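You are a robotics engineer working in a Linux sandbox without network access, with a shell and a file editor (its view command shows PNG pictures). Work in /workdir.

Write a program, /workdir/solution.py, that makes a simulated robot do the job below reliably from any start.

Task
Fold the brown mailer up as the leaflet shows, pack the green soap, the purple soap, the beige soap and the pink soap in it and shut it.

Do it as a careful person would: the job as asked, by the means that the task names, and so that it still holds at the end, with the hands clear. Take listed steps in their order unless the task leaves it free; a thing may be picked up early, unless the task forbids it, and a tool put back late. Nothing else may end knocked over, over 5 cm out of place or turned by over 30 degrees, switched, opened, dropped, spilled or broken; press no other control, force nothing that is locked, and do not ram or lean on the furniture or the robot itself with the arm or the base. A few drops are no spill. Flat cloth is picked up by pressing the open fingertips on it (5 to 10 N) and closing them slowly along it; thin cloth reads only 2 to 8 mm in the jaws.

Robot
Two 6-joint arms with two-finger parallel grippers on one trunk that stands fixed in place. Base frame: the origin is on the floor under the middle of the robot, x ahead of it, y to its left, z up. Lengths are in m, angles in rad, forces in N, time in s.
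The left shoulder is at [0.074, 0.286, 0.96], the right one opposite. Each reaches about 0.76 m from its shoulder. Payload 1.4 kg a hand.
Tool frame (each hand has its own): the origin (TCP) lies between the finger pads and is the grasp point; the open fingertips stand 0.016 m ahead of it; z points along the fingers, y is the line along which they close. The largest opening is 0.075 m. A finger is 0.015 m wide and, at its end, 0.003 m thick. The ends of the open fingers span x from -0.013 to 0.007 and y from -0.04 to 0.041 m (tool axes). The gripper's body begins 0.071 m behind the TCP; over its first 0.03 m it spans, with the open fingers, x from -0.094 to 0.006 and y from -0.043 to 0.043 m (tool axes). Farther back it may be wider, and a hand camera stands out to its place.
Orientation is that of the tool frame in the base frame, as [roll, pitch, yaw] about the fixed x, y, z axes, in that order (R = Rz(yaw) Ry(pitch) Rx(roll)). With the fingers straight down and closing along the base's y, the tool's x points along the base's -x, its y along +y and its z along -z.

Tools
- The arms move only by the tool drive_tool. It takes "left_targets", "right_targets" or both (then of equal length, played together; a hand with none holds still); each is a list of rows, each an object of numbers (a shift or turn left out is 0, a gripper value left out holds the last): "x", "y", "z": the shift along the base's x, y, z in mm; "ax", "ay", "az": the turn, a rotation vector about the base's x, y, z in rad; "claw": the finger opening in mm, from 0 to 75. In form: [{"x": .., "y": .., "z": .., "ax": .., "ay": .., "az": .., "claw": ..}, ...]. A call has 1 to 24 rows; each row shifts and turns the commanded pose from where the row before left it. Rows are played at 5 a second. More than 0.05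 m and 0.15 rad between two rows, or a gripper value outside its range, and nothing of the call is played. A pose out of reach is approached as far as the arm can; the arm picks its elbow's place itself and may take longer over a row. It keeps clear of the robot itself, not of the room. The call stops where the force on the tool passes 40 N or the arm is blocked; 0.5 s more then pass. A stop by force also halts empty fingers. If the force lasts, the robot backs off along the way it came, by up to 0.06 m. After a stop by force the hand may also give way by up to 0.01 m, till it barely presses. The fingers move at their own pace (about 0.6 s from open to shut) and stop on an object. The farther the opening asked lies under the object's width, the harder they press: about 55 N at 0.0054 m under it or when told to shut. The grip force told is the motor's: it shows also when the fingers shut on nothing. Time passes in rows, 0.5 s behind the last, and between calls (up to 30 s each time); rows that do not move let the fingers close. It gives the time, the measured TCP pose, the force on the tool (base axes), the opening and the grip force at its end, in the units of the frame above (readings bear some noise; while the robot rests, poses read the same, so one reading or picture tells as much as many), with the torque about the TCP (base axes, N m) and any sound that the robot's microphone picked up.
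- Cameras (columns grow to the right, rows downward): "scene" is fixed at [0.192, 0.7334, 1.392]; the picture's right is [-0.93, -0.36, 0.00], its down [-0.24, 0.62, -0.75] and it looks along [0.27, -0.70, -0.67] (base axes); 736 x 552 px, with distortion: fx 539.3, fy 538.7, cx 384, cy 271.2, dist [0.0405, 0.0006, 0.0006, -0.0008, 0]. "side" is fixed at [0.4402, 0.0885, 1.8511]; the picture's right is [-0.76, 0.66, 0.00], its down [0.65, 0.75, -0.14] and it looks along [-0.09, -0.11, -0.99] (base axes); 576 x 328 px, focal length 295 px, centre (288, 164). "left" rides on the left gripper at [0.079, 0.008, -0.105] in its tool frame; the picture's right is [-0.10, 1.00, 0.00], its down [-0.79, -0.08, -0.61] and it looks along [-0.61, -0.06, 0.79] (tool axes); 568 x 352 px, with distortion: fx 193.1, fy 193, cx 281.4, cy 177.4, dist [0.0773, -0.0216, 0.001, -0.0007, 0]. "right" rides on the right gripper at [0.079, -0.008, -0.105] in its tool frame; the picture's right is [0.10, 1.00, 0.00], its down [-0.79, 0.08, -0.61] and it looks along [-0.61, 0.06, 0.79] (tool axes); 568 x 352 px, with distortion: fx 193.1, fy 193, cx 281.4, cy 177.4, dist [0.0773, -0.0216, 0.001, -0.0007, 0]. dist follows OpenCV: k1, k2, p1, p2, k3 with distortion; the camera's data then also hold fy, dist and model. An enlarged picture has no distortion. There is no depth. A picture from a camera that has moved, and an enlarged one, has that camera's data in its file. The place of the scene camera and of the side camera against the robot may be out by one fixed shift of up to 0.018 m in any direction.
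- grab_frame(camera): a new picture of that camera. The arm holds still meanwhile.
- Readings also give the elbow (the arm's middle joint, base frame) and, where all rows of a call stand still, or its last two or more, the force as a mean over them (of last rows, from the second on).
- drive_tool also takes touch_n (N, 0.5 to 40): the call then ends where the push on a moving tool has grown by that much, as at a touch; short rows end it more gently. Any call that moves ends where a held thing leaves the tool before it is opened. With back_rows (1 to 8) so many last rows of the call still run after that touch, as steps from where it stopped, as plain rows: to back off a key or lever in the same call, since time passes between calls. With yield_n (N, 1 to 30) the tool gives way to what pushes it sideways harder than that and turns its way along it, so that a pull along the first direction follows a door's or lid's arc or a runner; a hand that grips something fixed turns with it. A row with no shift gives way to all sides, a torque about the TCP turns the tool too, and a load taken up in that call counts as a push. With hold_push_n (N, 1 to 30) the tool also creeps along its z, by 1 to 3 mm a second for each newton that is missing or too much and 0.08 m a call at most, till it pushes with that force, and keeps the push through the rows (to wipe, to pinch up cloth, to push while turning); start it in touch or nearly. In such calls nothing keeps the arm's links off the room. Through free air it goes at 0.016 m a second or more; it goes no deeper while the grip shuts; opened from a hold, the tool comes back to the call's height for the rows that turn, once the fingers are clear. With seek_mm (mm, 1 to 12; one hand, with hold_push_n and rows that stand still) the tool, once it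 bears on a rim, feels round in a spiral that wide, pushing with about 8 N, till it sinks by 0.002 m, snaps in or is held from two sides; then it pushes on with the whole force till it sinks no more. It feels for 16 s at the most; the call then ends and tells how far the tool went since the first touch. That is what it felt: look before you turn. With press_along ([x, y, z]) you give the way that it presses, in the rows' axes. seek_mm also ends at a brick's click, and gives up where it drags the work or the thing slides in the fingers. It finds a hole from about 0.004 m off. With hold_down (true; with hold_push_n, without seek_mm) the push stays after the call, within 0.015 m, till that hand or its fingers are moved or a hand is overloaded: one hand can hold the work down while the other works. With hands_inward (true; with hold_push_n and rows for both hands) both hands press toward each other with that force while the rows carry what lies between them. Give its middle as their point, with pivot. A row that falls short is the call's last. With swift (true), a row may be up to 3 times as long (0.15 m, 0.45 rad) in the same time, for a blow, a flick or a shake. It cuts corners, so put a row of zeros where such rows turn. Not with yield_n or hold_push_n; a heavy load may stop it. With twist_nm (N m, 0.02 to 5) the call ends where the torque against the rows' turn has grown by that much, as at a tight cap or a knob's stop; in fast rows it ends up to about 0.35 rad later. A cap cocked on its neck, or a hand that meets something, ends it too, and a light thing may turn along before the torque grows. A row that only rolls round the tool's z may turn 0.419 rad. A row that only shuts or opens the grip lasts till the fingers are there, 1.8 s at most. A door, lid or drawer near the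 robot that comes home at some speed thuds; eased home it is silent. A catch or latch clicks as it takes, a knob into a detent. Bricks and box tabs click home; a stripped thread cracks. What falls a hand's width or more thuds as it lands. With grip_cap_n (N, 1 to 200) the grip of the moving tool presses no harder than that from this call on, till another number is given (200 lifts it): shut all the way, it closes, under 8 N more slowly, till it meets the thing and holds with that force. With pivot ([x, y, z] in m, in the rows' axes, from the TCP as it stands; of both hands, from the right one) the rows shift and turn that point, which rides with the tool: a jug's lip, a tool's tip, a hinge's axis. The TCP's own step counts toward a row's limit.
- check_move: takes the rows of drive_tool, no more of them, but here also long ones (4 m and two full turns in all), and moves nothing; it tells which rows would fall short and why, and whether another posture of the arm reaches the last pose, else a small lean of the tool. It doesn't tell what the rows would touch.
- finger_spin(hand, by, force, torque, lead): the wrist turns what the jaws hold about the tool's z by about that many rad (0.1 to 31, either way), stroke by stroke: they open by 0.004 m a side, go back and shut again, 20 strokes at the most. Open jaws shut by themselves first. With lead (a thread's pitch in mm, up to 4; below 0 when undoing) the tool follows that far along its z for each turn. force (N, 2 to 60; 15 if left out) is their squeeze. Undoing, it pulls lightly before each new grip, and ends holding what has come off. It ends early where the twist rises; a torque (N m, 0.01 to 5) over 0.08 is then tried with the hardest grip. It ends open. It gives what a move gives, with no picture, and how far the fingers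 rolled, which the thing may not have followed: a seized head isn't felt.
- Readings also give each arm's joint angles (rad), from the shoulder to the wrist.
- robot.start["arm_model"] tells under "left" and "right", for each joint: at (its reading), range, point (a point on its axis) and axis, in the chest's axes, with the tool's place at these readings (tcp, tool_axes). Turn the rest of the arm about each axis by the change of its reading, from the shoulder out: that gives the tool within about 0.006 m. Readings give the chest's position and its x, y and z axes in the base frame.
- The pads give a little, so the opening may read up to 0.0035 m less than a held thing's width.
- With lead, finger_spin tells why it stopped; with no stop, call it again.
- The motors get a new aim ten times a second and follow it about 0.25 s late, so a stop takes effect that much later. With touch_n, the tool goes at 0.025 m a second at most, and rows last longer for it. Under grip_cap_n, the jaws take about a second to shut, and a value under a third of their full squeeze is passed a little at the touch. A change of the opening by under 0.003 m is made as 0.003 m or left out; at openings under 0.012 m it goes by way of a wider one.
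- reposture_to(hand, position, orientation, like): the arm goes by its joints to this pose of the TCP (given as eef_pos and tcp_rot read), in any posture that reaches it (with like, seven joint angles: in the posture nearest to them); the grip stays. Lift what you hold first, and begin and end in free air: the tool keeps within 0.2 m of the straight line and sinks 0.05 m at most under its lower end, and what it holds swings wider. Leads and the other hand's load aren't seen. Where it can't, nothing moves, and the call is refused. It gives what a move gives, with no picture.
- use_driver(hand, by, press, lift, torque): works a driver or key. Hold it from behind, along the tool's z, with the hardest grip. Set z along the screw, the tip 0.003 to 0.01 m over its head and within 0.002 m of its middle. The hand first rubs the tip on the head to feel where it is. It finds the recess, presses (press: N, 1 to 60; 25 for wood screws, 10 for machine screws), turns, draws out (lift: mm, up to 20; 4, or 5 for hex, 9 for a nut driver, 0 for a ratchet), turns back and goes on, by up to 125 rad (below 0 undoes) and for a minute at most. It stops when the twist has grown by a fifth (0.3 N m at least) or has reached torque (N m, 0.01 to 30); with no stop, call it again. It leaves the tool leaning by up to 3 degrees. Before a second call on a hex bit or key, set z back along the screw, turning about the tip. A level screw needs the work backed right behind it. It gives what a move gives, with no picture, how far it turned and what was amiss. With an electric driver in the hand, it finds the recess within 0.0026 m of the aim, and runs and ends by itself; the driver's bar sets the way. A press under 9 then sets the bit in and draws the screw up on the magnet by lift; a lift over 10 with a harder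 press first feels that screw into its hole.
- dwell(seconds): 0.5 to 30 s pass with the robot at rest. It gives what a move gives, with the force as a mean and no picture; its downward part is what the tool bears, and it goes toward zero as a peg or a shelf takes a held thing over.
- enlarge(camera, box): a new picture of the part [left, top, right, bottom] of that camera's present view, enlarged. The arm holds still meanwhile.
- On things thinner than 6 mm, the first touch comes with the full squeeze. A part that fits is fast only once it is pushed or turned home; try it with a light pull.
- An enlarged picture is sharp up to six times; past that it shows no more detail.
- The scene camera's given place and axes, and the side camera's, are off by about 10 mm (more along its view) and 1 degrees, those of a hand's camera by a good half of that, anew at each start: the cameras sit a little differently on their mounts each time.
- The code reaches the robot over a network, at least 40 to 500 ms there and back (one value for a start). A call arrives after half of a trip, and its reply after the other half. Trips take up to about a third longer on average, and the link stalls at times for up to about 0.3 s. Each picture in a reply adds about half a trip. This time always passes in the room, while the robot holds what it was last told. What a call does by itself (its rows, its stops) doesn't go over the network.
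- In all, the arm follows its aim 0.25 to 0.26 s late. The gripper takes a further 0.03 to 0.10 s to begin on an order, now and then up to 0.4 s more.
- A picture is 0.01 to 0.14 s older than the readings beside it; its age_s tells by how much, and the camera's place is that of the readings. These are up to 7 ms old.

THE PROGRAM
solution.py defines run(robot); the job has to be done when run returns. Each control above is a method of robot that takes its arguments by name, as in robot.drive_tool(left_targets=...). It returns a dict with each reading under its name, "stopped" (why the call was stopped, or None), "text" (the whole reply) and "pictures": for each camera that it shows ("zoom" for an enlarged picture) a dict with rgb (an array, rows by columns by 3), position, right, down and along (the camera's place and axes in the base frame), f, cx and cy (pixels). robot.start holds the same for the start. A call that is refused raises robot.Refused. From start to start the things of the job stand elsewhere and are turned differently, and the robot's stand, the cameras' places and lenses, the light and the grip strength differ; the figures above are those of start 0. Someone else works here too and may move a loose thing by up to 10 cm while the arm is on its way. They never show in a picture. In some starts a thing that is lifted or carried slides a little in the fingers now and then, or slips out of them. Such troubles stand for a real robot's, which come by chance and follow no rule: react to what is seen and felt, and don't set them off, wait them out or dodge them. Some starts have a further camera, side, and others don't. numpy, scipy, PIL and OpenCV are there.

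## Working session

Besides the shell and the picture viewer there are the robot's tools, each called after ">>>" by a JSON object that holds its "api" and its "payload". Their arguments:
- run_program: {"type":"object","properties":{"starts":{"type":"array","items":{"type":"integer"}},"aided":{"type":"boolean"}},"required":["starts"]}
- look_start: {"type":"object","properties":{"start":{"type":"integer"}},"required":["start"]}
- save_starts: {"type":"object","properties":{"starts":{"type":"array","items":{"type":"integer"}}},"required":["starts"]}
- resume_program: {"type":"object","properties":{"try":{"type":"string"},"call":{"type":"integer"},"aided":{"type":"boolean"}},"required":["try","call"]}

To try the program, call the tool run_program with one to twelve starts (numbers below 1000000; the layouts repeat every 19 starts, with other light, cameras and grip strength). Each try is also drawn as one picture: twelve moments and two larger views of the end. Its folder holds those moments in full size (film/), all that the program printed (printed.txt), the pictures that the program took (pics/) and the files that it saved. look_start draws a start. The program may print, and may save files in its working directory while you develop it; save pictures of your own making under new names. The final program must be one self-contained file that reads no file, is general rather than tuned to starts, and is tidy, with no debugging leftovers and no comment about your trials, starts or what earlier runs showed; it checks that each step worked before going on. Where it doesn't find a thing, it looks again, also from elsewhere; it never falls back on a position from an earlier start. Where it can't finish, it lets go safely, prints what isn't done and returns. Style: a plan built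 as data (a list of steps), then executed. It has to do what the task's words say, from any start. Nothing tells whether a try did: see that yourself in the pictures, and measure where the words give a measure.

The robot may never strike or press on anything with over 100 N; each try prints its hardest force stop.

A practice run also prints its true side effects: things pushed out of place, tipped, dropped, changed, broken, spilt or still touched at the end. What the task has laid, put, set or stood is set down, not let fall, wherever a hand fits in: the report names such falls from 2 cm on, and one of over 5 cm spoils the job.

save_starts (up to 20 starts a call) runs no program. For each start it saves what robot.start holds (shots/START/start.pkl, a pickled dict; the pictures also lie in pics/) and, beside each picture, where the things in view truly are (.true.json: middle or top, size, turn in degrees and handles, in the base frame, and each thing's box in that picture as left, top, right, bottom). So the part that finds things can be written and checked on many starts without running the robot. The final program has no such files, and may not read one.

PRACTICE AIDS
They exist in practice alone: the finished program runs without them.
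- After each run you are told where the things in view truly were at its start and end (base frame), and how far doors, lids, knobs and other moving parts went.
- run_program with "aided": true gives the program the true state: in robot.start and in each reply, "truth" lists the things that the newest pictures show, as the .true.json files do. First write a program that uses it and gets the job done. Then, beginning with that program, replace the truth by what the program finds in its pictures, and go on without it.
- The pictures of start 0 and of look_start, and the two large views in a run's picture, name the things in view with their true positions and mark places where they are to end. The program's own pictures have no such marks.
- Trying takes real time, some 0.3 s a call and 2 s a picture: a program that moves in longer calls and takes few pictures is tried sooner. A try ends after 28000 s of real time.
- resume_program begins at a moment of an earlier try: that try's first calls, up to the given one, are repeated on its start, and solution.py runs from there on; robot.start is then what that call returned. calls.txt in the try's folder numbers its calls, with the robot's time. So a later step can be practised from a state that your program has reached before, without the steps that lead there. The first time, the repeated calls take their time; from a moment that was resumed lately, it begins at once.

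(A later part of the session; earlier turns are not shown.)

```bash
cd /workdir && cat dev/table.py dev/place.py
```

```text
# ---------------------------------------------------------------- finding the things on the table

MAP_CELL = 5 * MM
MAP = np.stack(np.meshgrid(np.arange(0.05, 0.95, MAP_CELL), np.arange(-0.6, 0.75, MAP_CELL), [TABLE], indexing="ij"), -1)[:, :, 0]
LEAFLET_REACH, LEAFLET_LEAN = 0.21, 0.45
SOAP = np.array([52, 40, 20]) * MM
SOAP_BAND, ON_TRAY = 28 * MM, TABLE + 14 * MM
WHITE, TRAY_TINT = np.array([-0.37, 0]), np.array([-0.07, 0.12])
SOAP_TINTS = {"green soap": (0.18, 0.38), "purple soap": (-0.25, -0.29), "beige soap": (0.25, 0), "pink soap": (0.37, -0.27)}
PALEST, LIKE_PALEST, PALENESS = "beige soap", "pink soap", (0.45, 0.2)
ANYWHERE, NEARBY = np.array([[16, 16, 0, 0, 0, 900], [8, 8, 3, 0, 0, 100]]) * 1e-3


def box_skin(size, pitch):
    """Points on a box's faces, and the faces' normals there."""
    ticks = [(np.arange(count) + 0.5) / count - 0.5 for count in np.round(size / pitch).astype(int)]
    faces = [(np.stack(np.meshgrid(*ticks[:i], [side / 2], *ticks[i + 1:]), -1).reshape(-1, 3) * size, side * np.eye(3)[i])
             for i in range(3) for side in (1, -1)]
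    return np.vstack([points for points, _ in faces]), np.vstack([normal + 0 * points for points, normal in faces])


SOAP_SKIN, SOAP_NORMALS = box_skin(SOAP, 4 * MM)


def from_above(sight, image):
    """A picture as it would lie on the table, and which cells of that map are in view."""
    uv = sight.view.project(MAP.reshape(-1, 3), sight.camera()).reshape(*MAP.shape[:2], 2)
    return sample(image, uv), sample(sight.hidden, uv) < 0.1


def largest(mask):
    """The cells of the convex hull round the mask's largest patch."""
    count, patches, stats, _ = cv2.connectedComponentsWithStats(cv2.morphologyEx(mask.astype(np.uint8), cv2.MORPH_OPEN, np.ones((2, 2))))
    hull = np.zeros(mask.shape, np.uint8)
    if count > 1:
        cells = np.argwhere(patches == 1 + stats[1:, cv2.CC_STAT_AREA].argmax())
        cv2.fillConvexPoly(hull, cv2.convexHull(np.int32(cells[:, ::-1])), 1)
    return hull > 0


def rim_of(area):
    return thinned(MAP[area & ~ndimage.binary_erosion(area)], 8 * MM)


def best_cover(gain, weights, yaws):
    """The most gain on the map that a shape, told by the weights of points, can cover, and its x, y and yaw there."""
    around = np.stack(np.meshgrid(*[np.arange(-64, 65) * MAP_CELL] * 2, [0], indexing="ij"), -1)[:, :, 0]
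    found = []
    for yaw in yaws:
        covered = cv2.filter2D(np.float32(gain), -1, np.float32(weights(around @ rot(EZ * yaw))), borderType=cv2.BORDER_CONSTANT)
        found.append((covered.max(), *MAP.reshape(-1, 3)[covered.argmax(), :2], yaw))
    return max(found)


def find_blank(sight):
    """Where the blank's shape is best filled with card and best framed by something else."""
    def framed(points):
        inside = BLANK.panel_at(points) >= 0
        return 2 * inside - 1.0 * ndimage.binary_dilation(inside, iterations=10)
    card, seen = from_above(sight, sight.card)
    return best_cover((2 * card - 1) * seen, framed, np.arange(-270, 90, 4) * DEG)


def find_leaflet(sights, edge):
    """Points on the leaning leaflet, from the straight line at which the table turns white."""
    gain = 0
    for light, seen in (from_above(sight, np.log(sight.view.rgb + 8)) for sight in sights):
        rise = (np.roll(light, -1, 0) - np.roll(light, 1, 0)).min(-1)
        gain += np.clip(rise, 0, 0.2) * ndimage.binary_erosion(seen) * (np.abs(MAP[..., 0] - edge - 0.42) < 0.13)
    _, *foot = best_cover(gain, lambda points: (np.abs(points[..., :2]) < (5 * MM, LEAFLET_REACH)).all(-1), np.arange(-36, 37, 2) * DEG)
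    along = np.arange(-LEAFLET_REACH - 0.05, LEAFLET_REACH + 0.05, 0.01)
    return apply(on_table(*foot), [(LEAFLET_LEAN * up, y, up) for up in np.arange(0, 0.3, 0.012) for y in along])


def find_tray(sights):
    views = [from_above(sight, coloured(sight, TRAY_TINT)) for sight in sights]
    return largest(np.any([(green > 0.6) & seen for green, seen in views], 0))


def coloured(sight, tint, least=0.37):
    """How far each pixel has at least this share of the tint, which is reckoned from white."""
    way = unit(tint)
    along, aside = np.moveaxis((sight.tints - sight.card_tint - WHITE) @ [[way[0], -way[1]], [way[1], way[0]]], -1, 0)
    return np.float32(np.clip(0.5 + np.minimum((along / norm(tint) - least) / 0.2, (0.05 + 0.35 * along - np.abs(aside)) / 0.04), 0, 1))


def soap_clues(sight, name):
    """Pairs of pictures: what each pixel speaks for a coloured end of this soap, and for its white band.
    The palest soap loses its colour in a bright light; on the tray it is known by having none of the others' colours."""
    if name == PALEST:
        tray = coloured(sight, TRAY_TINT)
        others = np.max([tray, *(coloured(sight, tint) for each, tint in SOAP_TINTS.items() if each != name)], 0)
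        yield (np.where(largest(tray > 0.6), 0.7 - 2 * others, -0.2),) * 2
    for least in PALENESS:
        own = 2 * coloured(sight, SOAP_TINTS[name], least) - 1
        yield own, -0.7 * own


def fit_soap(sight, name, pose, spread):
    """The pose near this one in which the soap's ends and band suit the picture, and how well they do."""
    part = np.digitize(SOAP_SKIN[:, 0], [-SOAP_BAND / 2, SOAP_BAND / 2]) - 1
    for k, clues in enumerate(soap_clues(sight, name)):
        gains = np.float32(np.dstack(clues) * (1 - sight.hidden[..., None]))
        random, best = np.random.default_rng(0), np.zeros(6)
        for scale in (1, 0.6, 0.4, 0.25, 0.15, 0.1, 0.05):
            tried = best + random.normal(size=(int(100 + 400 * scale), 6)) * spread * scale
            tried[0] = best
            T = np.float32(inv(sight.camera()) @ pose @ frame(rot(tried[:, 3:]), tried[:, :3]))
            points = apply(T, SOAP_SKIN)
            area = np.maximum(-(apply(frame(T[:, :3, :3]), SOAP_NORMALS) * points).sum(-1), 0) / np.maximum(points[..., 2], 0.02) ** 3
            suits = area * np.where(part, *np.moveaxis(sample(gains, sight.view.pixels(points)), -1, 0))
            i = np.argmax(suits.sum(1) / area.sum(1).mean() - 0.01 * ((tried / np.maximum(spread, 1e-9)) ** 2).sum(1))
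            best = tried[i]
        one, band, other = np.bincount(part + 1, suits[i]) / np.maximum(np.bincount(part + 1, area[i]), 1e-9)
        if min(one, other) > 0.3 and band > -0.1:
            return nudge(pose, best), one + band + other - 0.25 * k
    return None, 0


def find_soap(sight, name, known, taken):
    """The soap's pose by this picture, or None: where it was known to be, else at a patch of its colour where no other soap is."""
    if known is not None and (pose := fit_soap(sight, name, known, NEARBY)[0]) is not None:
        return pose
    patches = coloured(sight, SOAP_TINTS[name], 0.3) * (1 - sight.hidden) > 0.7
    _, _, stats, middles = cv2.connectedComponentsWithStats(np.uint8(patches))
    places = sight.view.on_level(middles, ON_TRAY, sight.camera())
    areas = stats[:, cv2.CC_STAT_AREA] * (norm(places - sight.camera()[:3, 3]) / sight.view.focal[0]) ** 2
    seeds = np.nonzero((areas > 1e-4) & (areas < 6e-3) & (norm(places - sight.camera()[:3, 3]) < 0.5))[0]
    found = [fit_soap(sight, name, frame(p=places[i]), ANYWHERE) for i in seeds[np.argsort(np.abs(np.log(areas[seeds] / 1e-3)))][:6]]
    found = [(pose, fit) for pose, fit in found if pose is not None and norm(taken - pose[:3, 3]).min() > 0.03
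             and (name != PALEST or fit_soap(sight, LIKE_PALEST, pose, NEARBY)[0] is None)]
    return max(found, key=lambda each: each[1], default=(None, 0))[0]


def stands_out(sight, pose):
    """Whether something other than card is seen where the top of a soap in this pose would be."""
    uv = sight.view.project(apply(pose, SOAP_SKIN[SOAP_NORMALS[:, 2] > 0] * (0.7, 0.7, 1)), sight.camera())
    return np.mean((1 - sample(sight.card, uv)) * (1 - sample(sight.hidden, uv))) > 0.2


# ---------------------------------------------------------------- where the work is done

OVERVIEWS = [((0.31, 0.2, 1.0), 5), ((0.36, 0.14, 1.03), 20), ((0.3, 0.33, 1.01), 8), ((0.4, 0.25, 1.0), 12)]
STRIDE = np.array([0.02, 0.02, 10 * DEG])
STRIDES = np.argwhere(np.ones((21, 35, 25))) - (10, 17, 12)
CAUTIONS = (1, 0.5)
SLIDING_ROOM, LEAST_INSET, FETCHING, TABLE_FRICTION = 18 * MM, 5 * MM, 2.5, 0.35


class Worker(Folder):
    """Finds the things, and takes the mailer to where the hands can do each job."""

    def overview(self, place, tilt):
        for arm in self.arms.values():
            goal = frame(rot(-EY * tilt * DEG) @ axes(-EZ, -EX), np.multiply(place, [1, SIDE_OF[arm.hand], 1]))
            self.travel(arm, goal, WATCH_OPENING)
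        return [self.sight(arm) for arm in self.arms.values()]

    def calibrate(self):
        """Find where each hand's camera sits, from how it sees the fingers."""
        self.restart()
        for arm in self.arms.values():
            for x, y, z in ((0.4, 0.24, 0.93), (0.34, 0.3, 0.9), (0.35, 0.15, 0.92)):
                self.move(arm, frame(axes(-EZ, -EX), (x, y * SIDE_OF[arm.hand], z)), pace=0.03)
                shots = []
                for opening in (0.075, 0.05, 0.025):
                    self.set_claw(arm, opening)
                    shots.append((self.shoot(arm), arm.opening))
                arm.mount, share = find_mount(MOUNTS[arm.hand], shots)
                if share > 0.6:
                    break
            else:
                raise Trouble(f"the {arm.hand} camera doesn't show its fingers")

    def explore(self):
        """Find the blank, the table's edge in front of it, the leaflet and the tray."""
        self.calibrate()
        for place, tilt in OVERVIEWS:
            near = self.overview(place, tilt)
            for (_, *self.tracker.place[:]), k in sorted(((find_blank(sight), k) for k, sight in enumerate(near)), reverse=True):
                if self.tracker.update([near[k]]):
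                    self.tracker.update([self.sight(self.watch_mailer(near[1 - k].arm, VIEWPOINTS[0]))])
                    far = self.overview((0.47, 0.2, 0.98), 28)
                    tray, self.edge = find_tray(near + far), self.mailer_cloud()[:, 0].min()
                    if tray.any():
                        self.tray, self.fixed = tray, np.vstack([find_leaflet(far, self.edge), rim_of(tray) + 8 * MM * EZ])
                        return
                    break
        raise Trouble("the blank or the tray is nowhere to be seen")

    def inset(self, places):
        """How far the base would lie from the table's edge at these places."""
        return apply(frame(rot(places[:, 2:] * EZ), places), BLANK.outline[0])[..., 0].min(1) - self.edge

    def room_at(self, places):
        """How far the mailer would be from other things, the trunk and the table's edge at these places."""
        motions = frame(rot(places[:, 2:] * EZ), places * [1, 1, 0] + (TABLE + MM) * EZ).astype(np.float32)
        rim = apply(inv(self.tracker.box()), self.mailer_cloud()[:len(BLANK.points):4])
        gaps = cKDTree(self.things).query(MAP[:, :, None] + np.outer(np.arange(9) * 0.02, EZ), distance_upper_bound=0.1)[0]
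        covered = self.tray | (cKDTree(self.fixed[self.fixed[:, 2] > TABLE + 0.01, :2]).query(MAP[..., :2])[0] < 6 * MM)
        gaps[..., 0] = np.minimum(gaps[..., 0], MAP_CELL * (ndimage.distance_transform_edt(~covered) - ndimage.distance_transform_edt(covered)))
        room = self.inset(places) + SLIDING_ROOM - 2 * LEAST_INSET
        for points in apply(motions, rim).swapaxes(0, 1):
            cells = np.clip(np.round((points - MAP[0, 0]) / (MAP_CELL, MAP_CELL, 0.02)), 0, np.array(gaps.shape) - 1).astype(int)
            room = np.minimum.reduce([room, gaps[tuple(cells.T)], trunk_gap(points)])
        return room

    def handles(self):
        """The grips by which the mailer can be carried."""
        if self.angle("front wall") > 60:
            return FRONT_GRIPS
        return [grip for side in SIDES for grip in EAR_GRIPS[side] if self.angle(f"{side} back ear") > 60]

    def sites(self, station):
        """Ways along which the mailer can be slid, to ever less handy places; the empty way leaves it where it is."""
        cells = STRIDES if self.handles() else STRIDES[STRIDES[:, 2] == 0]
        room, strides = self.room_at(self.tracker.place + cells * STRIDE), norm(cells)
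        cells = cells[room >= np.minimum(room[strides == 0] + MM * (strides - 2), SLIDING_ROOM)]
        places, here, tree = self.tracker.place + cells * STRIDE, norm(cells).argmin(), cKDTree(cells)
        far, came = dijkstra(tree.sparse_distance_matrix(tree, 1.8, output_type="coo_matrix"), indices=here, return_predecessors=True)
        cost = 0.2 * far + FETCHING * (far > 0) + (0 if station is None else norm((places - station) / STRIDE))
        troubles = sum(norm((places - place) / STRIDE) < 2 for place in self.troubled)
        cost += 4 * FETCHING * ((self.inset(places) < LEAST_INSET) | (troubles > 1))
        for k in range(41):
            way = [cost.argmin() if k < 40 else here]
            if cost[way[0]] == np.inf:
                return
            cost[(norm(cells - cells[way[0]]) < 1.9) & ((far > 0) | (way[0] == here))] = np.inf
            while way[0] != here:
                way.insert(0, came[way[0]])
            yield places[way[1:]]

    def site_for(self, jobs, station):
        """The way to the handiest place at which one of the jobs can be done, and how the mailer is slid along it or, once there, the job is done."""
        here = self.tracker.place.copy()
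        for self.caution, places in itertools.product(CAUTIONS, self.sites(station)):
            self.tracker.place[:] = [here, *places][-1]
            way = next(filter(None, map(self.plan, filter(None, (make() for make in jobs)))), None)
            self.tracker.place[:] = here
            if way := way and (self.carriage(places) if len(places) else way):
                return places, way
        raise OutOfReach("the hands can't get at it")

    def carrying(self, hold, places):
        """A hold on the mailer that goes on to take it through these places."""
        motions = [on_table(*place) @ inv(self.tracker.box()) for place in places]

        def course(turns):
            poses, merit = hold.course(turns)
            return [*poses, *(motion @ poses[-1] for motion in motions)], merit
        return hold._replace(course=course, scenes=hold.scenes + [NOTHING] * len(places), openings=hold.openings + hold.openings[-1:] * len(places))

    def carriage(self, places):
        """How the mailer is slid along the places, as far as one hand can take it, or None."""
        def perform(work):
            hold.perform(work)
            arm, motions = work.arm, np.array([on_table(*place) for place in places[:count]]) @ inv(self.tracker.box())
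            poses = np.array([arm.aim, *(motions @ arm.aim)])
            drags = TABLE_FRICTION * work.stroke.press * unit(np.diff(apply(poses, TIP), axis=0))
            self.move(arm, poses, arm.force + np.vstack([drags[:1], drags]), settle=3, within=4 * MM)
            self.probe(arm, f'carried miss{arm.miss() / MM}')
            self.tracker.place[:] = places[count - 1] + arm.miss() * [1, 1, 0]
            self.expect(self.tracker.folds, [], 6 * MM)
        for hold in filter(None, (self.handles() and self.grip(self.handles(), 3), self.press(BASE_PRESSES[:3], 9))):
            for count in range(len(places), 0, -1):
                if way := self.plan(Job([self.carrying(stroke, places[:count]) for stroke in hold.strokes], perform, hold.bends)):
                    return way

    def work(self, station, *jobs):
        """Do the first of the jobs that can be done, near the station; the mailer is slid there first."""
        for carried in range(7):
            places, way = self.site_for(jobs, station if carried < 4 else None)
            self.do(way)
            if not len(places):
                return
            self.survey()
        raise Trouble("the mailer doesn't come to where it is wanted")

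    def fold(self, station, *jobs):
        """Do one of the jobs and see what came of it; a mailer that has tipped onto its lid is righted instead."""
        self.work(station, *((self.righting, lambda: self.back_wall("back wall")) if self.tracker.folds[BASE] else jobs))
        self.survey()
```

```bash
cd /workdir && cat dev/arm.py && cat dev/redo.py dev/lib.py dev/fake.py dev/build.py dev/final.py
```

```text
# ---------------------------------------------------------------- soft joints

STIFFNESS = np.array([80, 80, 80, 10, 10, 10.0])
FRICTION_LAG = np.array([7, 19, 18, 21, 15, 14]) * 1e-3
FLEX = np.array([0.2, 0.6, 0.6, 4.6, 2.7, 0.8]) * 1e-3
PLAY = np.array([3.1, 1.6, 1.1, 0.8, 1.5, 0.7]) * 1e-3
# An arm's errors: five of where it stands, six of its joints' zeros, and six that are left over at the hand.
ZEROS, LEFTOVER, ERRORS = slice(5, 11), slice(11, 17), 17
ERROR_MEAN = np.r_[0, 0, 0, 0, -20, 0, 3, 5, -5, -4, -4, np.zeros(6)] * 1e-3
ERROR_SPREAD = np.r_[8, 4, 4, 5, 8, 8, 12, 10, 50, 20, 40, 0.8, 0.8, 0.8, 5, 5, 5] * 1e-3
TOOL_SHIFT = frame(p=(-0.5 * MM, 0, -1.4 * MM))
MOST_LEAD = 20 * MM
ROW = ("x", "y", "z", "ax", "ay", "az", "claw")
MOUNTS = {"left": frame(rot([-0.495, -0.548, 1.601]), (0.079, 0.008, -0.1045)),
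          "right": frame(rot([-0.533, -0.485, 1.415]), (0.079, -0.008, -0.1045))}


class Arm:
    """One arm: what it reads, what it was told, and where its hand truly is by the errors found so far."""

    def __init__(self, hand, reply):
        self.hand, self.errors, self.mount, self.card_tint = hand, ERROR_MEAN.copy(), MOUNTS[hand], None
        self.read(reply)
        self.told_mount = inv(self.reading) @ View(reply["pictures"][hand]).pose
        self.order, self.way, self.force = self.q, np.zeros(6), np.zeros(3)
        self.lag = {1: FRICTION_LAG.copy(), -1: FRICTION_LAG.copy()}
        self.claw, self.aim = self.opening, self.pose()
        self.lead = None        # while it is at work on something: how far it has to aim beyond where it is to be
        self.anchor = None      # while it holds the mailer: where its fingertips were at first
        self.bent = None        # while it keeps creases bent: those creases, and the angles at which they would rest
        self.load = None

    @property
    def holds(self):
        return self.anchor is not None

    def read(self, reply):
        self.opening = reply[self.hand + "_gripper_width"]
        self.reads(frame(Rot.from_euler("xyz", reply[self.hand + "_tcp_rot"]).as_matrix(), reply[self.hand + "_eef_pos"]))

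    def reads(self, pose):
        self.reading, self.q = pose, joints(self.hand, pose)

    def stand(self, errors):
        return shifted(about(SHOULDER[self.hand], [*errors[3:5], 0], 1), errors[:3])

    def placed(self, q, errors=None):
        """True hand poses for joint readings, without the give under load."""
        errors = self.errors if errors is None else errors
        return self.stand(errors) @ chain(self.hand, q + errors[ZEROS])[0] @ nudge(TOOL_SHIFT, errors[LEFTOVER])

    def solve(self, poses):
        nominal = inv(self.stand(self.errors)) @ poses @ inv(nudge(TOOL_SHIFT, self.errors[LEFTOVER]))
        return joints(self.hand, nominal) - self.errors[ZEROS]

    def give(self, q, order):
        load = weight(self.hand, q) - (order - q) * STIFFNESS
        return FLEX * load + PLAY * np.tanh(load / (STIFFNESS * 0.003))

    def pose(self):
        return self.placed(self.q + self.give(self.q, self.order))

    def lags(self, way):
        return np.where(way > 0, self.lag[1], self.lag[-1]) * way

    def spring(self, q, force):
        return torques(self.hand, q, force) / STIFFNESS

    def strained(self, q, press):
        """The order that makes the hand bear down so hard at these joint angles."""
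        return q + self.spring(q, -press * EZ)

    def orders(self, poses, forces):
        """Joint orders that lead through the poses with these pushes, ahead of the joints' friction."""
        held, out = self.q, []
        for goal, force in zip(self.solve(np.array(poses)), forces):
            spring = self.spring(goal, force)
            goal = goal - self.give(goal, goal + spring + self.lags(self.way))
            self.way = np.where(np.abs(goal - held) > 0.002, np.sign(goal - held), self.way)
            held = np.where((goal - held) * self.way > 0, goal, held)
            out.append(goal + spring + self.lags(self.way))
        self.aim, self.force = poses[-1], forces[-1]
        return out

    def correction(self):
        """An order that takes the hand the rest of the way to its aim."""
        goal = self.solve(self.aim) - self.give(self.q, self.order)
        short, spring = goal - self.q, self.spring(self.q, self.force)
        spent = self.order - self.q - spring
        moving = np.abs(short) > 0.0012 * np.array([1, 1, 1, 1.5, 2, 4])
        self.way = np.where(moving, np.sign(short), self.way)
        lag = np.where(spent * self.way > 0.7 * FRICTION_LAG, spent, self.lags(self.way))
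        return np.where(moving, goal + lag, self.q + 0.7 * spent) + spring

    def learn_lags(self, before):
        """Take the friction of the joints that have just moved through free air from how far they trail."""
        trail = np.clip((self.order - self.q) * self.way, 0.3 * FRICTION_LAG, 2.5 * FRICTION_LAG)
        for way, lag in self.lag.items():
            lag += np.where((self.way == way) & ((self.q - before) * way > 0.03), 0.5 * (trail - lag), 0)

    def miss(self):
        return apply(self.pose(), TIP) - apply(self.aim, TIP)

    def gave(self):
        """How far a holding hand has been pushed aside."""
        return (apply(self.reading, TIP) - self.anchor) * [1, 1, 0] if self.holds else np.zeros(3)

    def effort(self):
        """The push at the fingertips that the motors' effort stands for, friction included."""
        lever = self.spring(self.q, np.eye(3)).T
        return np.linalg.lstsq(lever / FRICTION_LAG[:, None], (self.order - self.q) / FRICTION_LAG, rcond=None)[0]


def rows_for(arm, orders, claws):
    """The rows that take the arm through these orders, and the order toward which each one leads."""
    poses = chain(arm.hand, np.array([arm.order, *orders]))[0]
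    steps = np.hstack([np.diff(poses[:, :3, 3], axis=0) / MM, rotvec(poses[1:, :3, :3] @ inv(poses[:-1])[:, :3, :3])])
    parts = 1 + np.maximum(norm(steps[:, :3]) / 49, norm(steps[:, 3:]) / 0.148).astype(int)
    toward = np.repeat(np.arange(len(orders)), parts)
    table = np.column_stack([steps / parts[:, None], np.divide(claws, MM)])
    return [dict(zip(ROW, row)) for row in table[toward].tolist()], toward


class Driver:
    """Moves the arms through the robot's tools."""

    def __init__(self, robot):
        self.robot, self.heard = robot, []
        self.arms = {hand: Arm(hand, robot.start) for hand in HANDS}

    def other(self, arm):
        return self.arms[OTHER[arm.hand]]

    def shoot(self, arm):
        view = View(self.call("grab_frame", camera=arm.hand)["pictures"][arm.hand])
        arm.reads(view.pose @ inv(arm.told_mount))
        return view

    def call(self, tool, **arguments):
        reply = getattr(self.robot, tool)(**arguments)
        self.heard += str(reply.get("heard", "")).replace(",", " ").split()
        for arm in self.arms.values():
            if arm.hand + "_eef_pos" in reply:
                arm.read(reply)
        return reply

    def reposture(self, arm):
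        """Make the arm's order known again, where it stands; too near the other arm, it has to draw aside first."""
        for _ in range(5):
            here = arm.reading
            with contextlib.suppress(self.robot.Refused):
                self.call("reposture_to", hand=arm.hand, position=here[:3, 3].tolist(),
                          orientation=Rot.from_matrix(here[:3, :3]).as_euler("xyz").tolist())
                arm.order = joints(arm.hand, here)
                return
            self.call("drive_tool", **{arm.hand + "_targets": [{"y": 12 * SIDE_OF[arm.hand], "z": 5}] * 2})
        raise Trouble(f"the {arm.hand} arm is stuck")

    def restart(self, stopped=None):
        """Begin afresh after a stop; the hand that holds the mailer takes up its push again."""
        orders = {arm: arm.order for arm in self.arms.values()}
        for arm in sorted(orders, key=lambda arm: arm.holds):
            self.reposture(arm)
            if arm.holds and arm is not stopped:
                self.call("drive_tool", **{arm.hand + "_targets": rows_for(arm, [orders[arm]], [arm.claw])[0]})
                arm.order = orders[arm]

    def play(self, arm, orders, claws, patience=2, **options):
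        """Play a list of joint orders, each with its opening. Work on the card goes on after a harmless stop."""
        claws = np.clip(np.broadcast_to(claws, len(orders)), 0, 0.075)
        rows, toward = rows_for(arm, orders, claws)
        arm.order, arm.claw = orders[-1], claws[-1]
        for i in range(0, len(rows), 24):
            reply = self.call("drive_tool", **{arm.hand + "_targets": rows[i:i + 24]}, **options)
            stop = reply["stopped"]
            if stop or "out of reach" in reply["text"]:
                self.restart(arm)
                if not patience or stop and (arm.lead is None or arm.load or "force" in stop or "body" in stop):
                    arm.aim, arm.force = arm.pose(), np.zeros(3)
                    raise Trouble(stop or "the arm fell short")
                left = toward[i + int(row[1]) - 1:] if (row := re.search(r"row (\d+)", stop or "")) else toward[i + 24:]
                if len(left):
                    self.play(arm, orders[left[0]:], claws[left[0]:], patience - 1, **options)
                return

    def move(self, arm, poses, force=(0, 0, 0), pace=0.012, settle=0, within=MM, claws=None, **options):
        """Lead the hand through the poses, pace m a row, with its push and opening at the end or at each pose."""
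        poses = [arm.aim] + list(np.reshape(poses, (-1, 4, 4)))
        forces = np.vstack([arm.force, np.broadcast_to(force, (len(poses) - 1, 3))])
        claws = np.r_[arm.claw, np.broadcast_to(arm.claw if claws is None else claws, len(poses) - 1)]
        rows = [max(norm(b[:3, 3] - a[:3, 3]) / stride, norm(rotvec(b[:3, :3] @ a[:3, :3].T)) / min(8 * stride, 0.13), 1e-3)
                for a, b, stride in zip(poses, poses[1:], np.broadcast_to(pace, len(poses) - 1))]
        clock = np.r_[0, np.cumsum(np.max([rows, norm(np.diff(forces, axis=0)) / 8, np.abs(np.diff(claws)) / pace], 0))]
        at = np.interp(np.r_[np.linspace(0, clock[-1], int(clock[-1]) + 2)[1:], clock[-1]], clock, np.arange(len(poses)))
        legs = np.minimum(at.astype(int), len(poses) - 2)
        forces = forces[legs] + (at - legs)[:, None] * (forces[legs + 1] - forces[legs])
        orders = arm.orders([blend(poses[i], poses[i + 1], t - i) for i, t in zip(legs, at)], forces)
        self.play(arm, orders, np.interp(at, np.arange(len(poses)), claws), **options)
        self.settle(arm, settle, within)

    def settle(self, arm, times, within=MM):
        for _ in range(times):
            if norm(arm.miss()) > within and norm(arm.effort() - arm.force) < 14:
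                self.play(arm, [arm.correction()] * 2, arm.claw)

    def strive(self, arm, poses, force, dip=0, **options):
        """Move against a load. What the hand then misses by is made up for in the next move: sideways, and down by up to dip."""
        poses = shifted(np.reshape(poses, (-1, 4, 4)), self.other(arm).gave())
        self.move(arm, shifted(poses, arm.lead), force, pace=0.008, **options)
        miss = apply(arm.pose(), TIP) - apply(poses[-1], TIP)
        self.note(arm, f'miss{self.tracker.box()[:3, :3].T @ miss / MM} lead{self.tracker.box()[:3, :3].T @ arm.lead / MM}')
        arm.lead = np.clip(arm.lead - 0.6 * miss, (-MOST_LEAD, -MOST_LEAD, -dip), (MOST_LEAD, MOST_LEAD, 0))
        return miss

    def set_claw(self, arm, opening, **options):
        self.play(arm, [arm.order] * 3, opening, **options)
exec(open('/workdir/dev/fake.py').read())
def sights(run,cs):
    arms={h:Arm.__new__(Arm) for h in HANDS}; S=[]
    for k in cs:
        d=shot(glob.glob(f'/workdir/runs/{run}/c{k:04d}_*.pkl')[0])
        for h in HANDS:
            arms[h].__dict__.update(copy.deepcopy(d['state']['arms'][h]))
            if arms[h].load: arms[h].load=Load(*arms[h].load)
        S.append(Sight(arms[d['hand']],View(d['pic']),arms[OTHER[d['hand']]]))
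    tr=Tracker.__new__(Tracker); tr.arms=arms; tr.__dict__.update(copy.deepcopy(d['state']['tracker'])); tr.adopt(tr.state)
    return tr,S,d
def overlay(tr,s,card=False):
    im=(np.dstack([s.card*255]*3) if card else s.view.rgb).astype(np.uint8).copy(); fr=tr.frames()
    for i,o in enumerate(BLANK.outline):
        p=apply(fr[i],BLANK.rim[BLANK.rim_owner==i]); uv=s.view.project(p,s.camera()); cv2.polylines(im,[np.int32(uv*16)],True,(255,0,0),1,cv2.LINE_AA,4)
    return im
def redo(run,c,swung=None,n=2):
    tr,S,d=sights(run,range(c-n+1,c+1))
    if n>1 and swung is None: swung=pickle.load(open(f'/workdir/runs/{run}/g{c:04d}.pkl','rb'))
    p0=tr.place*[1e3,1e3,1/DEG]; f0=np.round(tr.folds/DEG).astype(int); ok=tr.update(S,swung)
    print(c,p0,f0,'->',ok,f'{tr.share:.2f}',tr.place*[1e3,1e3,1/DEG],np.round(tr.folds/DEG).astype(int)); return tr,S
import sys,glob,pickle,numpy as np,cv2,os
from PIL import Image
from scipy.optimize import least_squares
from scipy import ndimage
np.set_printoptions(suppress=True,linewidth=200,precision=2)
for _f in os.environ.get('MODS','kin cam').split(): exec(compile(open(f'/workdir/dev/{_f}.py').read(),f'/workdir/dev/{_f}.py','exec'))
rad,deg=np.radians,np.degrees
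def load(f):
    d=pickle.load(open(f[:-4]+'.pkl','rb')); d['pic']['rgb']=np.array(Image.open(f[:-4]+'.png').convert('RGB')); d['name']=f; return d
def reading(r,h): return frame(Rot.from_euler('xyz',r[h+'_tcp_rot']).as_matrix(),r[h+'_eef_pos'])
def montage(ims,out='/tmp/m.png',cols=3):
    h=max(i.shape[0] for i in ims); w=max(i.shape[1] for i in ims); W=np.zeros((h*((len(ims)+cols-1)//cols),w*cols,3),np.uint8)
    for k,i in enumerate(ims): W[k//cols*h:k//cols*h+i.shape[0],k%cols*w:k%cols*w+i.shape[1]]=np.clip(i,0,255)
    Image.fromarray(W).save(out)
def shot(f):
    d=pickle.load(open(f,'rb')); d['pic']['rgb']=cv2.imdecode(d['rgb'],1); return d
# offline dry run: perfect arms, folds follow the first guess
import sys,os,time; sys.path.insert(0,'/workdir/dev'); os.environ.setdefault('MODS','kin cam blank body arm track table bench skills place pack plan')
from lib import *
import copy,json,traceback
np.set_printoptions(precision=1)
def truth(s):
    t={}
    for f in glob.glob(f'/workdir/shots/{s}/**/*.true.json',recursive=True): t.update({x['name']:x for x in json.load(open(f))['things']})
    return t
class R:
    class Refused(Exception): pass
class Fake(Packer):
    quiet=False; robot=R; log=''
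    def play(self,arm,orders,claws,**o):
        arm.order=orders[-1]; arm.claw=float(np.clip(np.ravel(claws)[-1],0,0.075)); arm.opening=max(arm.claw,0.0017)+0.007*(o.get('grip_cap_n')==SOAP_GRIP or bool(arm.load))+0.004*(abs(arm.claw-0.003)<1e-6)
        q=arm.solve(arm.aim); arm.q=q-arm.give(q,arm.order); arm.reading=chain(arm.hand,arm.q)[0]
        self.rows=getattr(self,'rows',0)+len(orders)+5; self.heard=['click']*2
    def call(self,*a,**k): return {}
    def probe(self,*a): pass
    note=probe
    def look(self,arm): return self.sight(arm)
    def sight(self,arm):
        class S: hidden=np.zeros(1)
        return S
    def note_soaps(self,sight,name):
        if self.soaps[name] is None:
            for n in SOAP_TINTS: self.soaps[n]=frame(rot(EZ*self.true[n]['yaw']*DEG),self.true[n]['centre'])
        if np.all(np.abs(apply(inv(self.tracker.box()),self.soaps[name][:3,3])[:2])<(0.055,0.04)): self.packed.add(name)
    def expect(self,folds,creases,slid=0):
        folds=folds.copy(); wings=[]
        for c in creases:
            if c in [LID] and self.tracker.folds[c]+0.1<folds[c]<80*DEG: folds[c]*=1.15
            if c==BACK and self.tracker.folds[c]+0.1<folds[c]<60*DEG: folds[c]-=5*DEG
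        super().expect(folds,creases,slid)
    def do(self,way):
        c=way.work; nm=way.job.perform.__qualname__.split('.')[1]; self.log+=nm[0].upper() if c.arm.hand=='left' else nm[0]
        super().do(way)
        if 'carry' in way.job.perform.__qualname__: self.log+='(%d,%d,%d)'%tuple(np.round(self.tracker.place*[100,100,1/DEG]))
        if self.tracker.folds[FRONT]>70*DEG: self.tracker.folds[FRONT]=max(self.tracker.folds[FRONT],85*DEG)
import lib; lib.fit_soap=lambda sight,name,pose,spread:(pose,1)
def fake(run,step,start=None):
    s=pickle.load(open(sorted(glob.glob(f'/workdir/runs/{run}'+('*' if start is None else f'_start{start}')))[0]+f'/state{step:02d}.pkl','rb'))
    b=Fake.__new__(Fake); b.heard=[]; b.arms={h:Arm.__new__(Arm) for h in HANDS}; b.tracker=Tracker.__new__(Tracker); b.tracker.arms=b.arms
    for h,a in b.arms.items():
        a.bent=a.load=a.lead=a.anchor=None; a.__dict__.update({k:v for k,v in s['arms'][h].items() if k!='holds'})
        if a.load: a.load=Load(*a.load)
    b.tracker.locked=np.zeros(17,bool); b.tracker.rivals=[]; b.tracker.update=lambda *a: True; b.tracker.__dict__.update(s['tracker']); b.tracker.adopt(b.tracker.state)
    b.troubled=[]; b.caution=1; b.shaken=False; b.lifted=set(); b.squeezed=None; b.swung=set(); b.tried={h:[] for h in HANDS}; b.fixed,b.tray,b.soaps,b.packed,b.clicks,b.edge=NOTHING,None,dict.fromkeys(SOAP_TINTS),set(),dict.fromkeys(SIDES,0),0.2; b.__dict__.update(s['bench'])
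    b.true=truth((start if start is not None else 11)%19); return b
def layout(s):
    b=fake('055',6); t=b.true=truth(s); m=t['brown mailer']; b.tracker.locked[:]=False; b.tracker.folds[:]=0; b.tracker.place[:]=*m['centre'][:2],m['yaw']*DEG
    so=[t[n] for n in SOAP_TINTS]; mid=np.mean([s['centre'] for s in so],0); yaw=np.angle(np.mean([np.exp(1j*s['yaw']*DEG) for s in so]))
    b.tray=(np.abs((MAP-mid)@rot(EZ*yaw))[...,:2]<(0.088,0.083)).all(-1); c=b.mailer_cloud(); b.edge=c[:,0].min()
    leaf=pickle.load(open('/workdir/dev/leaflets.pkl','rb'))[s]
    b.fixed=np.vstack([leaf,rim_of(b.tray)+0.008*EZ])
    for h,a in b.arms.items(): a.aim=frame(axes(-EZ,-EX),(0.4,0.2*SIDE_OF[h],1.0)); b.play(a,[a.solve(a.aim)],0.07)
    return b
def once(act):
    def f(b):
        if b.stuck: raise Trouble('again')
        try: act(b)
        except OutOfReach: b.stuck=1; raise
    return f
Fake.stuck=0
def dry(b,first=1,last=99):
    import io,contextlib
    for k,step in list(enumerate(PLAN))[first:last]:
        b.log=''; t0=time.time(); o=io.StringIO()
        with contextlib.redirect_stdout(o): ok=carry_out(b,step._replace(act=once(step.act)))
        tr=set(l.split(': ')[-1] for l in o.getvalue().splitlines() if 'slid' not in l)
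        print(f'{k}'+b.log+(f' ({time.time()-t0:.0f}s)' if time.time()-t0>20 else '')+(f' !{tr}' if tr else ''),end=' ',flush=True)
        if not ok: print('FAILED',step.what,b.tracker.place*[100,100,1/DEG]); return False
    print('ok'); return True
def why(b,strokes,other=None):
    for st in strokes:
        poses,merit=st.course(st.turns); poses=np.array(poses); ok=np.nonzero(merit>-5)[0]
        if len(ok)>600: ok=ok[np.argsort(-merit[ok])[:600]]
        poses=poses[:,ok]; o=f'{getattr(st.about,"point",getattr(st.about,"tips",np.zeros(3)))[:2]/MM} n{len(ok)}'
        for arm in b.arms.values():
            free=leeway(arm.solve(poses)).min(0)>0.07
            tr=np.min([trunk_gap(apply(chain(arm.hand,arm.strained(arm.solve(p),st.press*(k>0)))[0],shape(o).hull)).min(1) for k,(p,o) in enumerate(zip(poses,st.openings))],0)>TRUNK_ROOM
            cl=np.array([clearance(arm,at,op,np.vstack([sc,b.things]+([] if other is None else [other]))) for at,op,sc in zip(poses,st.openings,st.scenes)])
            m=free&tr
            o+=f' | {arm.hand[0]} reach{free.sum()} +trunk{m.sum()} clear{(cl.min(0)>=1).sum()} best{cl.min(0).max():.1f} both{(m&(cl.min(0)>=1)).sum()}'+(f' {cl[:,m][:,cl[:,m].min(0).argmax()]}' if m.any() else '')
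        print(o)
import sys,glob,pickle,base64,zlib,ast,os,re
# build.py exp.py [run state]...
mods=os.environ.get('MODS','kin cam blank body arm track table bench skills place pack plan').split()
src=''.join(open(f'/workdir/dev/{m}.py').read() for m in mods)+open('/workdir/dev/debug.py').read()+'\n'+open(sys.argv[1]).read()
st={}
for run,k in zip(sys.argv[2::2],sys.argv[3::2]):
    d='/workdir/runs/'+run.replace('_','_start') if 'start' not in run else '/workdir/runs/'+run
    raw=open(f'{d}/state{int(k):02d}.pkl','rb').read(); call=pickle.loads(raw)['calls']
    t=[float(l.split()[1]) for l in open(d+'/calls.txt') if l.split()[0]==str(call)][0]
    st[t]=base64.b64encode(zlib.compress(raw)).decode()
    print('resume',os.path.basename(d),'call',call,'t',t)
src+=f'\nSTATES={st!r}\n'; ast.parse(src); open('/workdir/solution.py','w').write(src)
import re,ast,sys,collections
mods='kin cam blank body arm track table bench skills place pack plan'.split()
src=''.join(open(f'/workdir/dev/{m}.py').read() for m in mods)
src=''.join(l for l in src.splitlines(True) if not re.match(r'\s*self\.(probe|note)\(',l))
tree=ast.parse(src)
open('/workdir/solution.py','w').write(src)
used=collections.Counter()
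defined=[]
for n in ast.walk(tree):
    if isinstance(n,ast.Name): (defined.append(n.id) if isinstance(n.ctx,ast.Store) else used.update([n.id]))
    elif isinstance(n,ast.Attribute): (defined.append(n.attr) if isinstance(n.ctx,ast.Store) else used.update([n.attr]))
    elif isinstance(n,(ast.FunctionDef,ast.ClassDef)): defined.append(n.name)
    elif isinstance(n,ast.alias): defined.append((n.asname or n.name).split('.')[0])
print('unused',sorted({d for d in defined if not used[d]}))
for f in ast.walk(tree):
    if isinstance(f,ast.FunctionDef):
        st={n.id for n in ast.walk(f) if isinstance(n,ast.Name) and isinstance(n.ctx,ast.Store)}|{a.arg for a in f.args.args}
        ld={n.id for n in ast.walk(f) if isinstance(n,ast.Name) and isinstance(n.ctx,ast.Load)}
        if st-ld-{'_','self'}: print('local',f.name,st-ld-{'_','self'})
print(len(src.splitlines()),'lines; longest',max(map(len,src.splitlines())))
```

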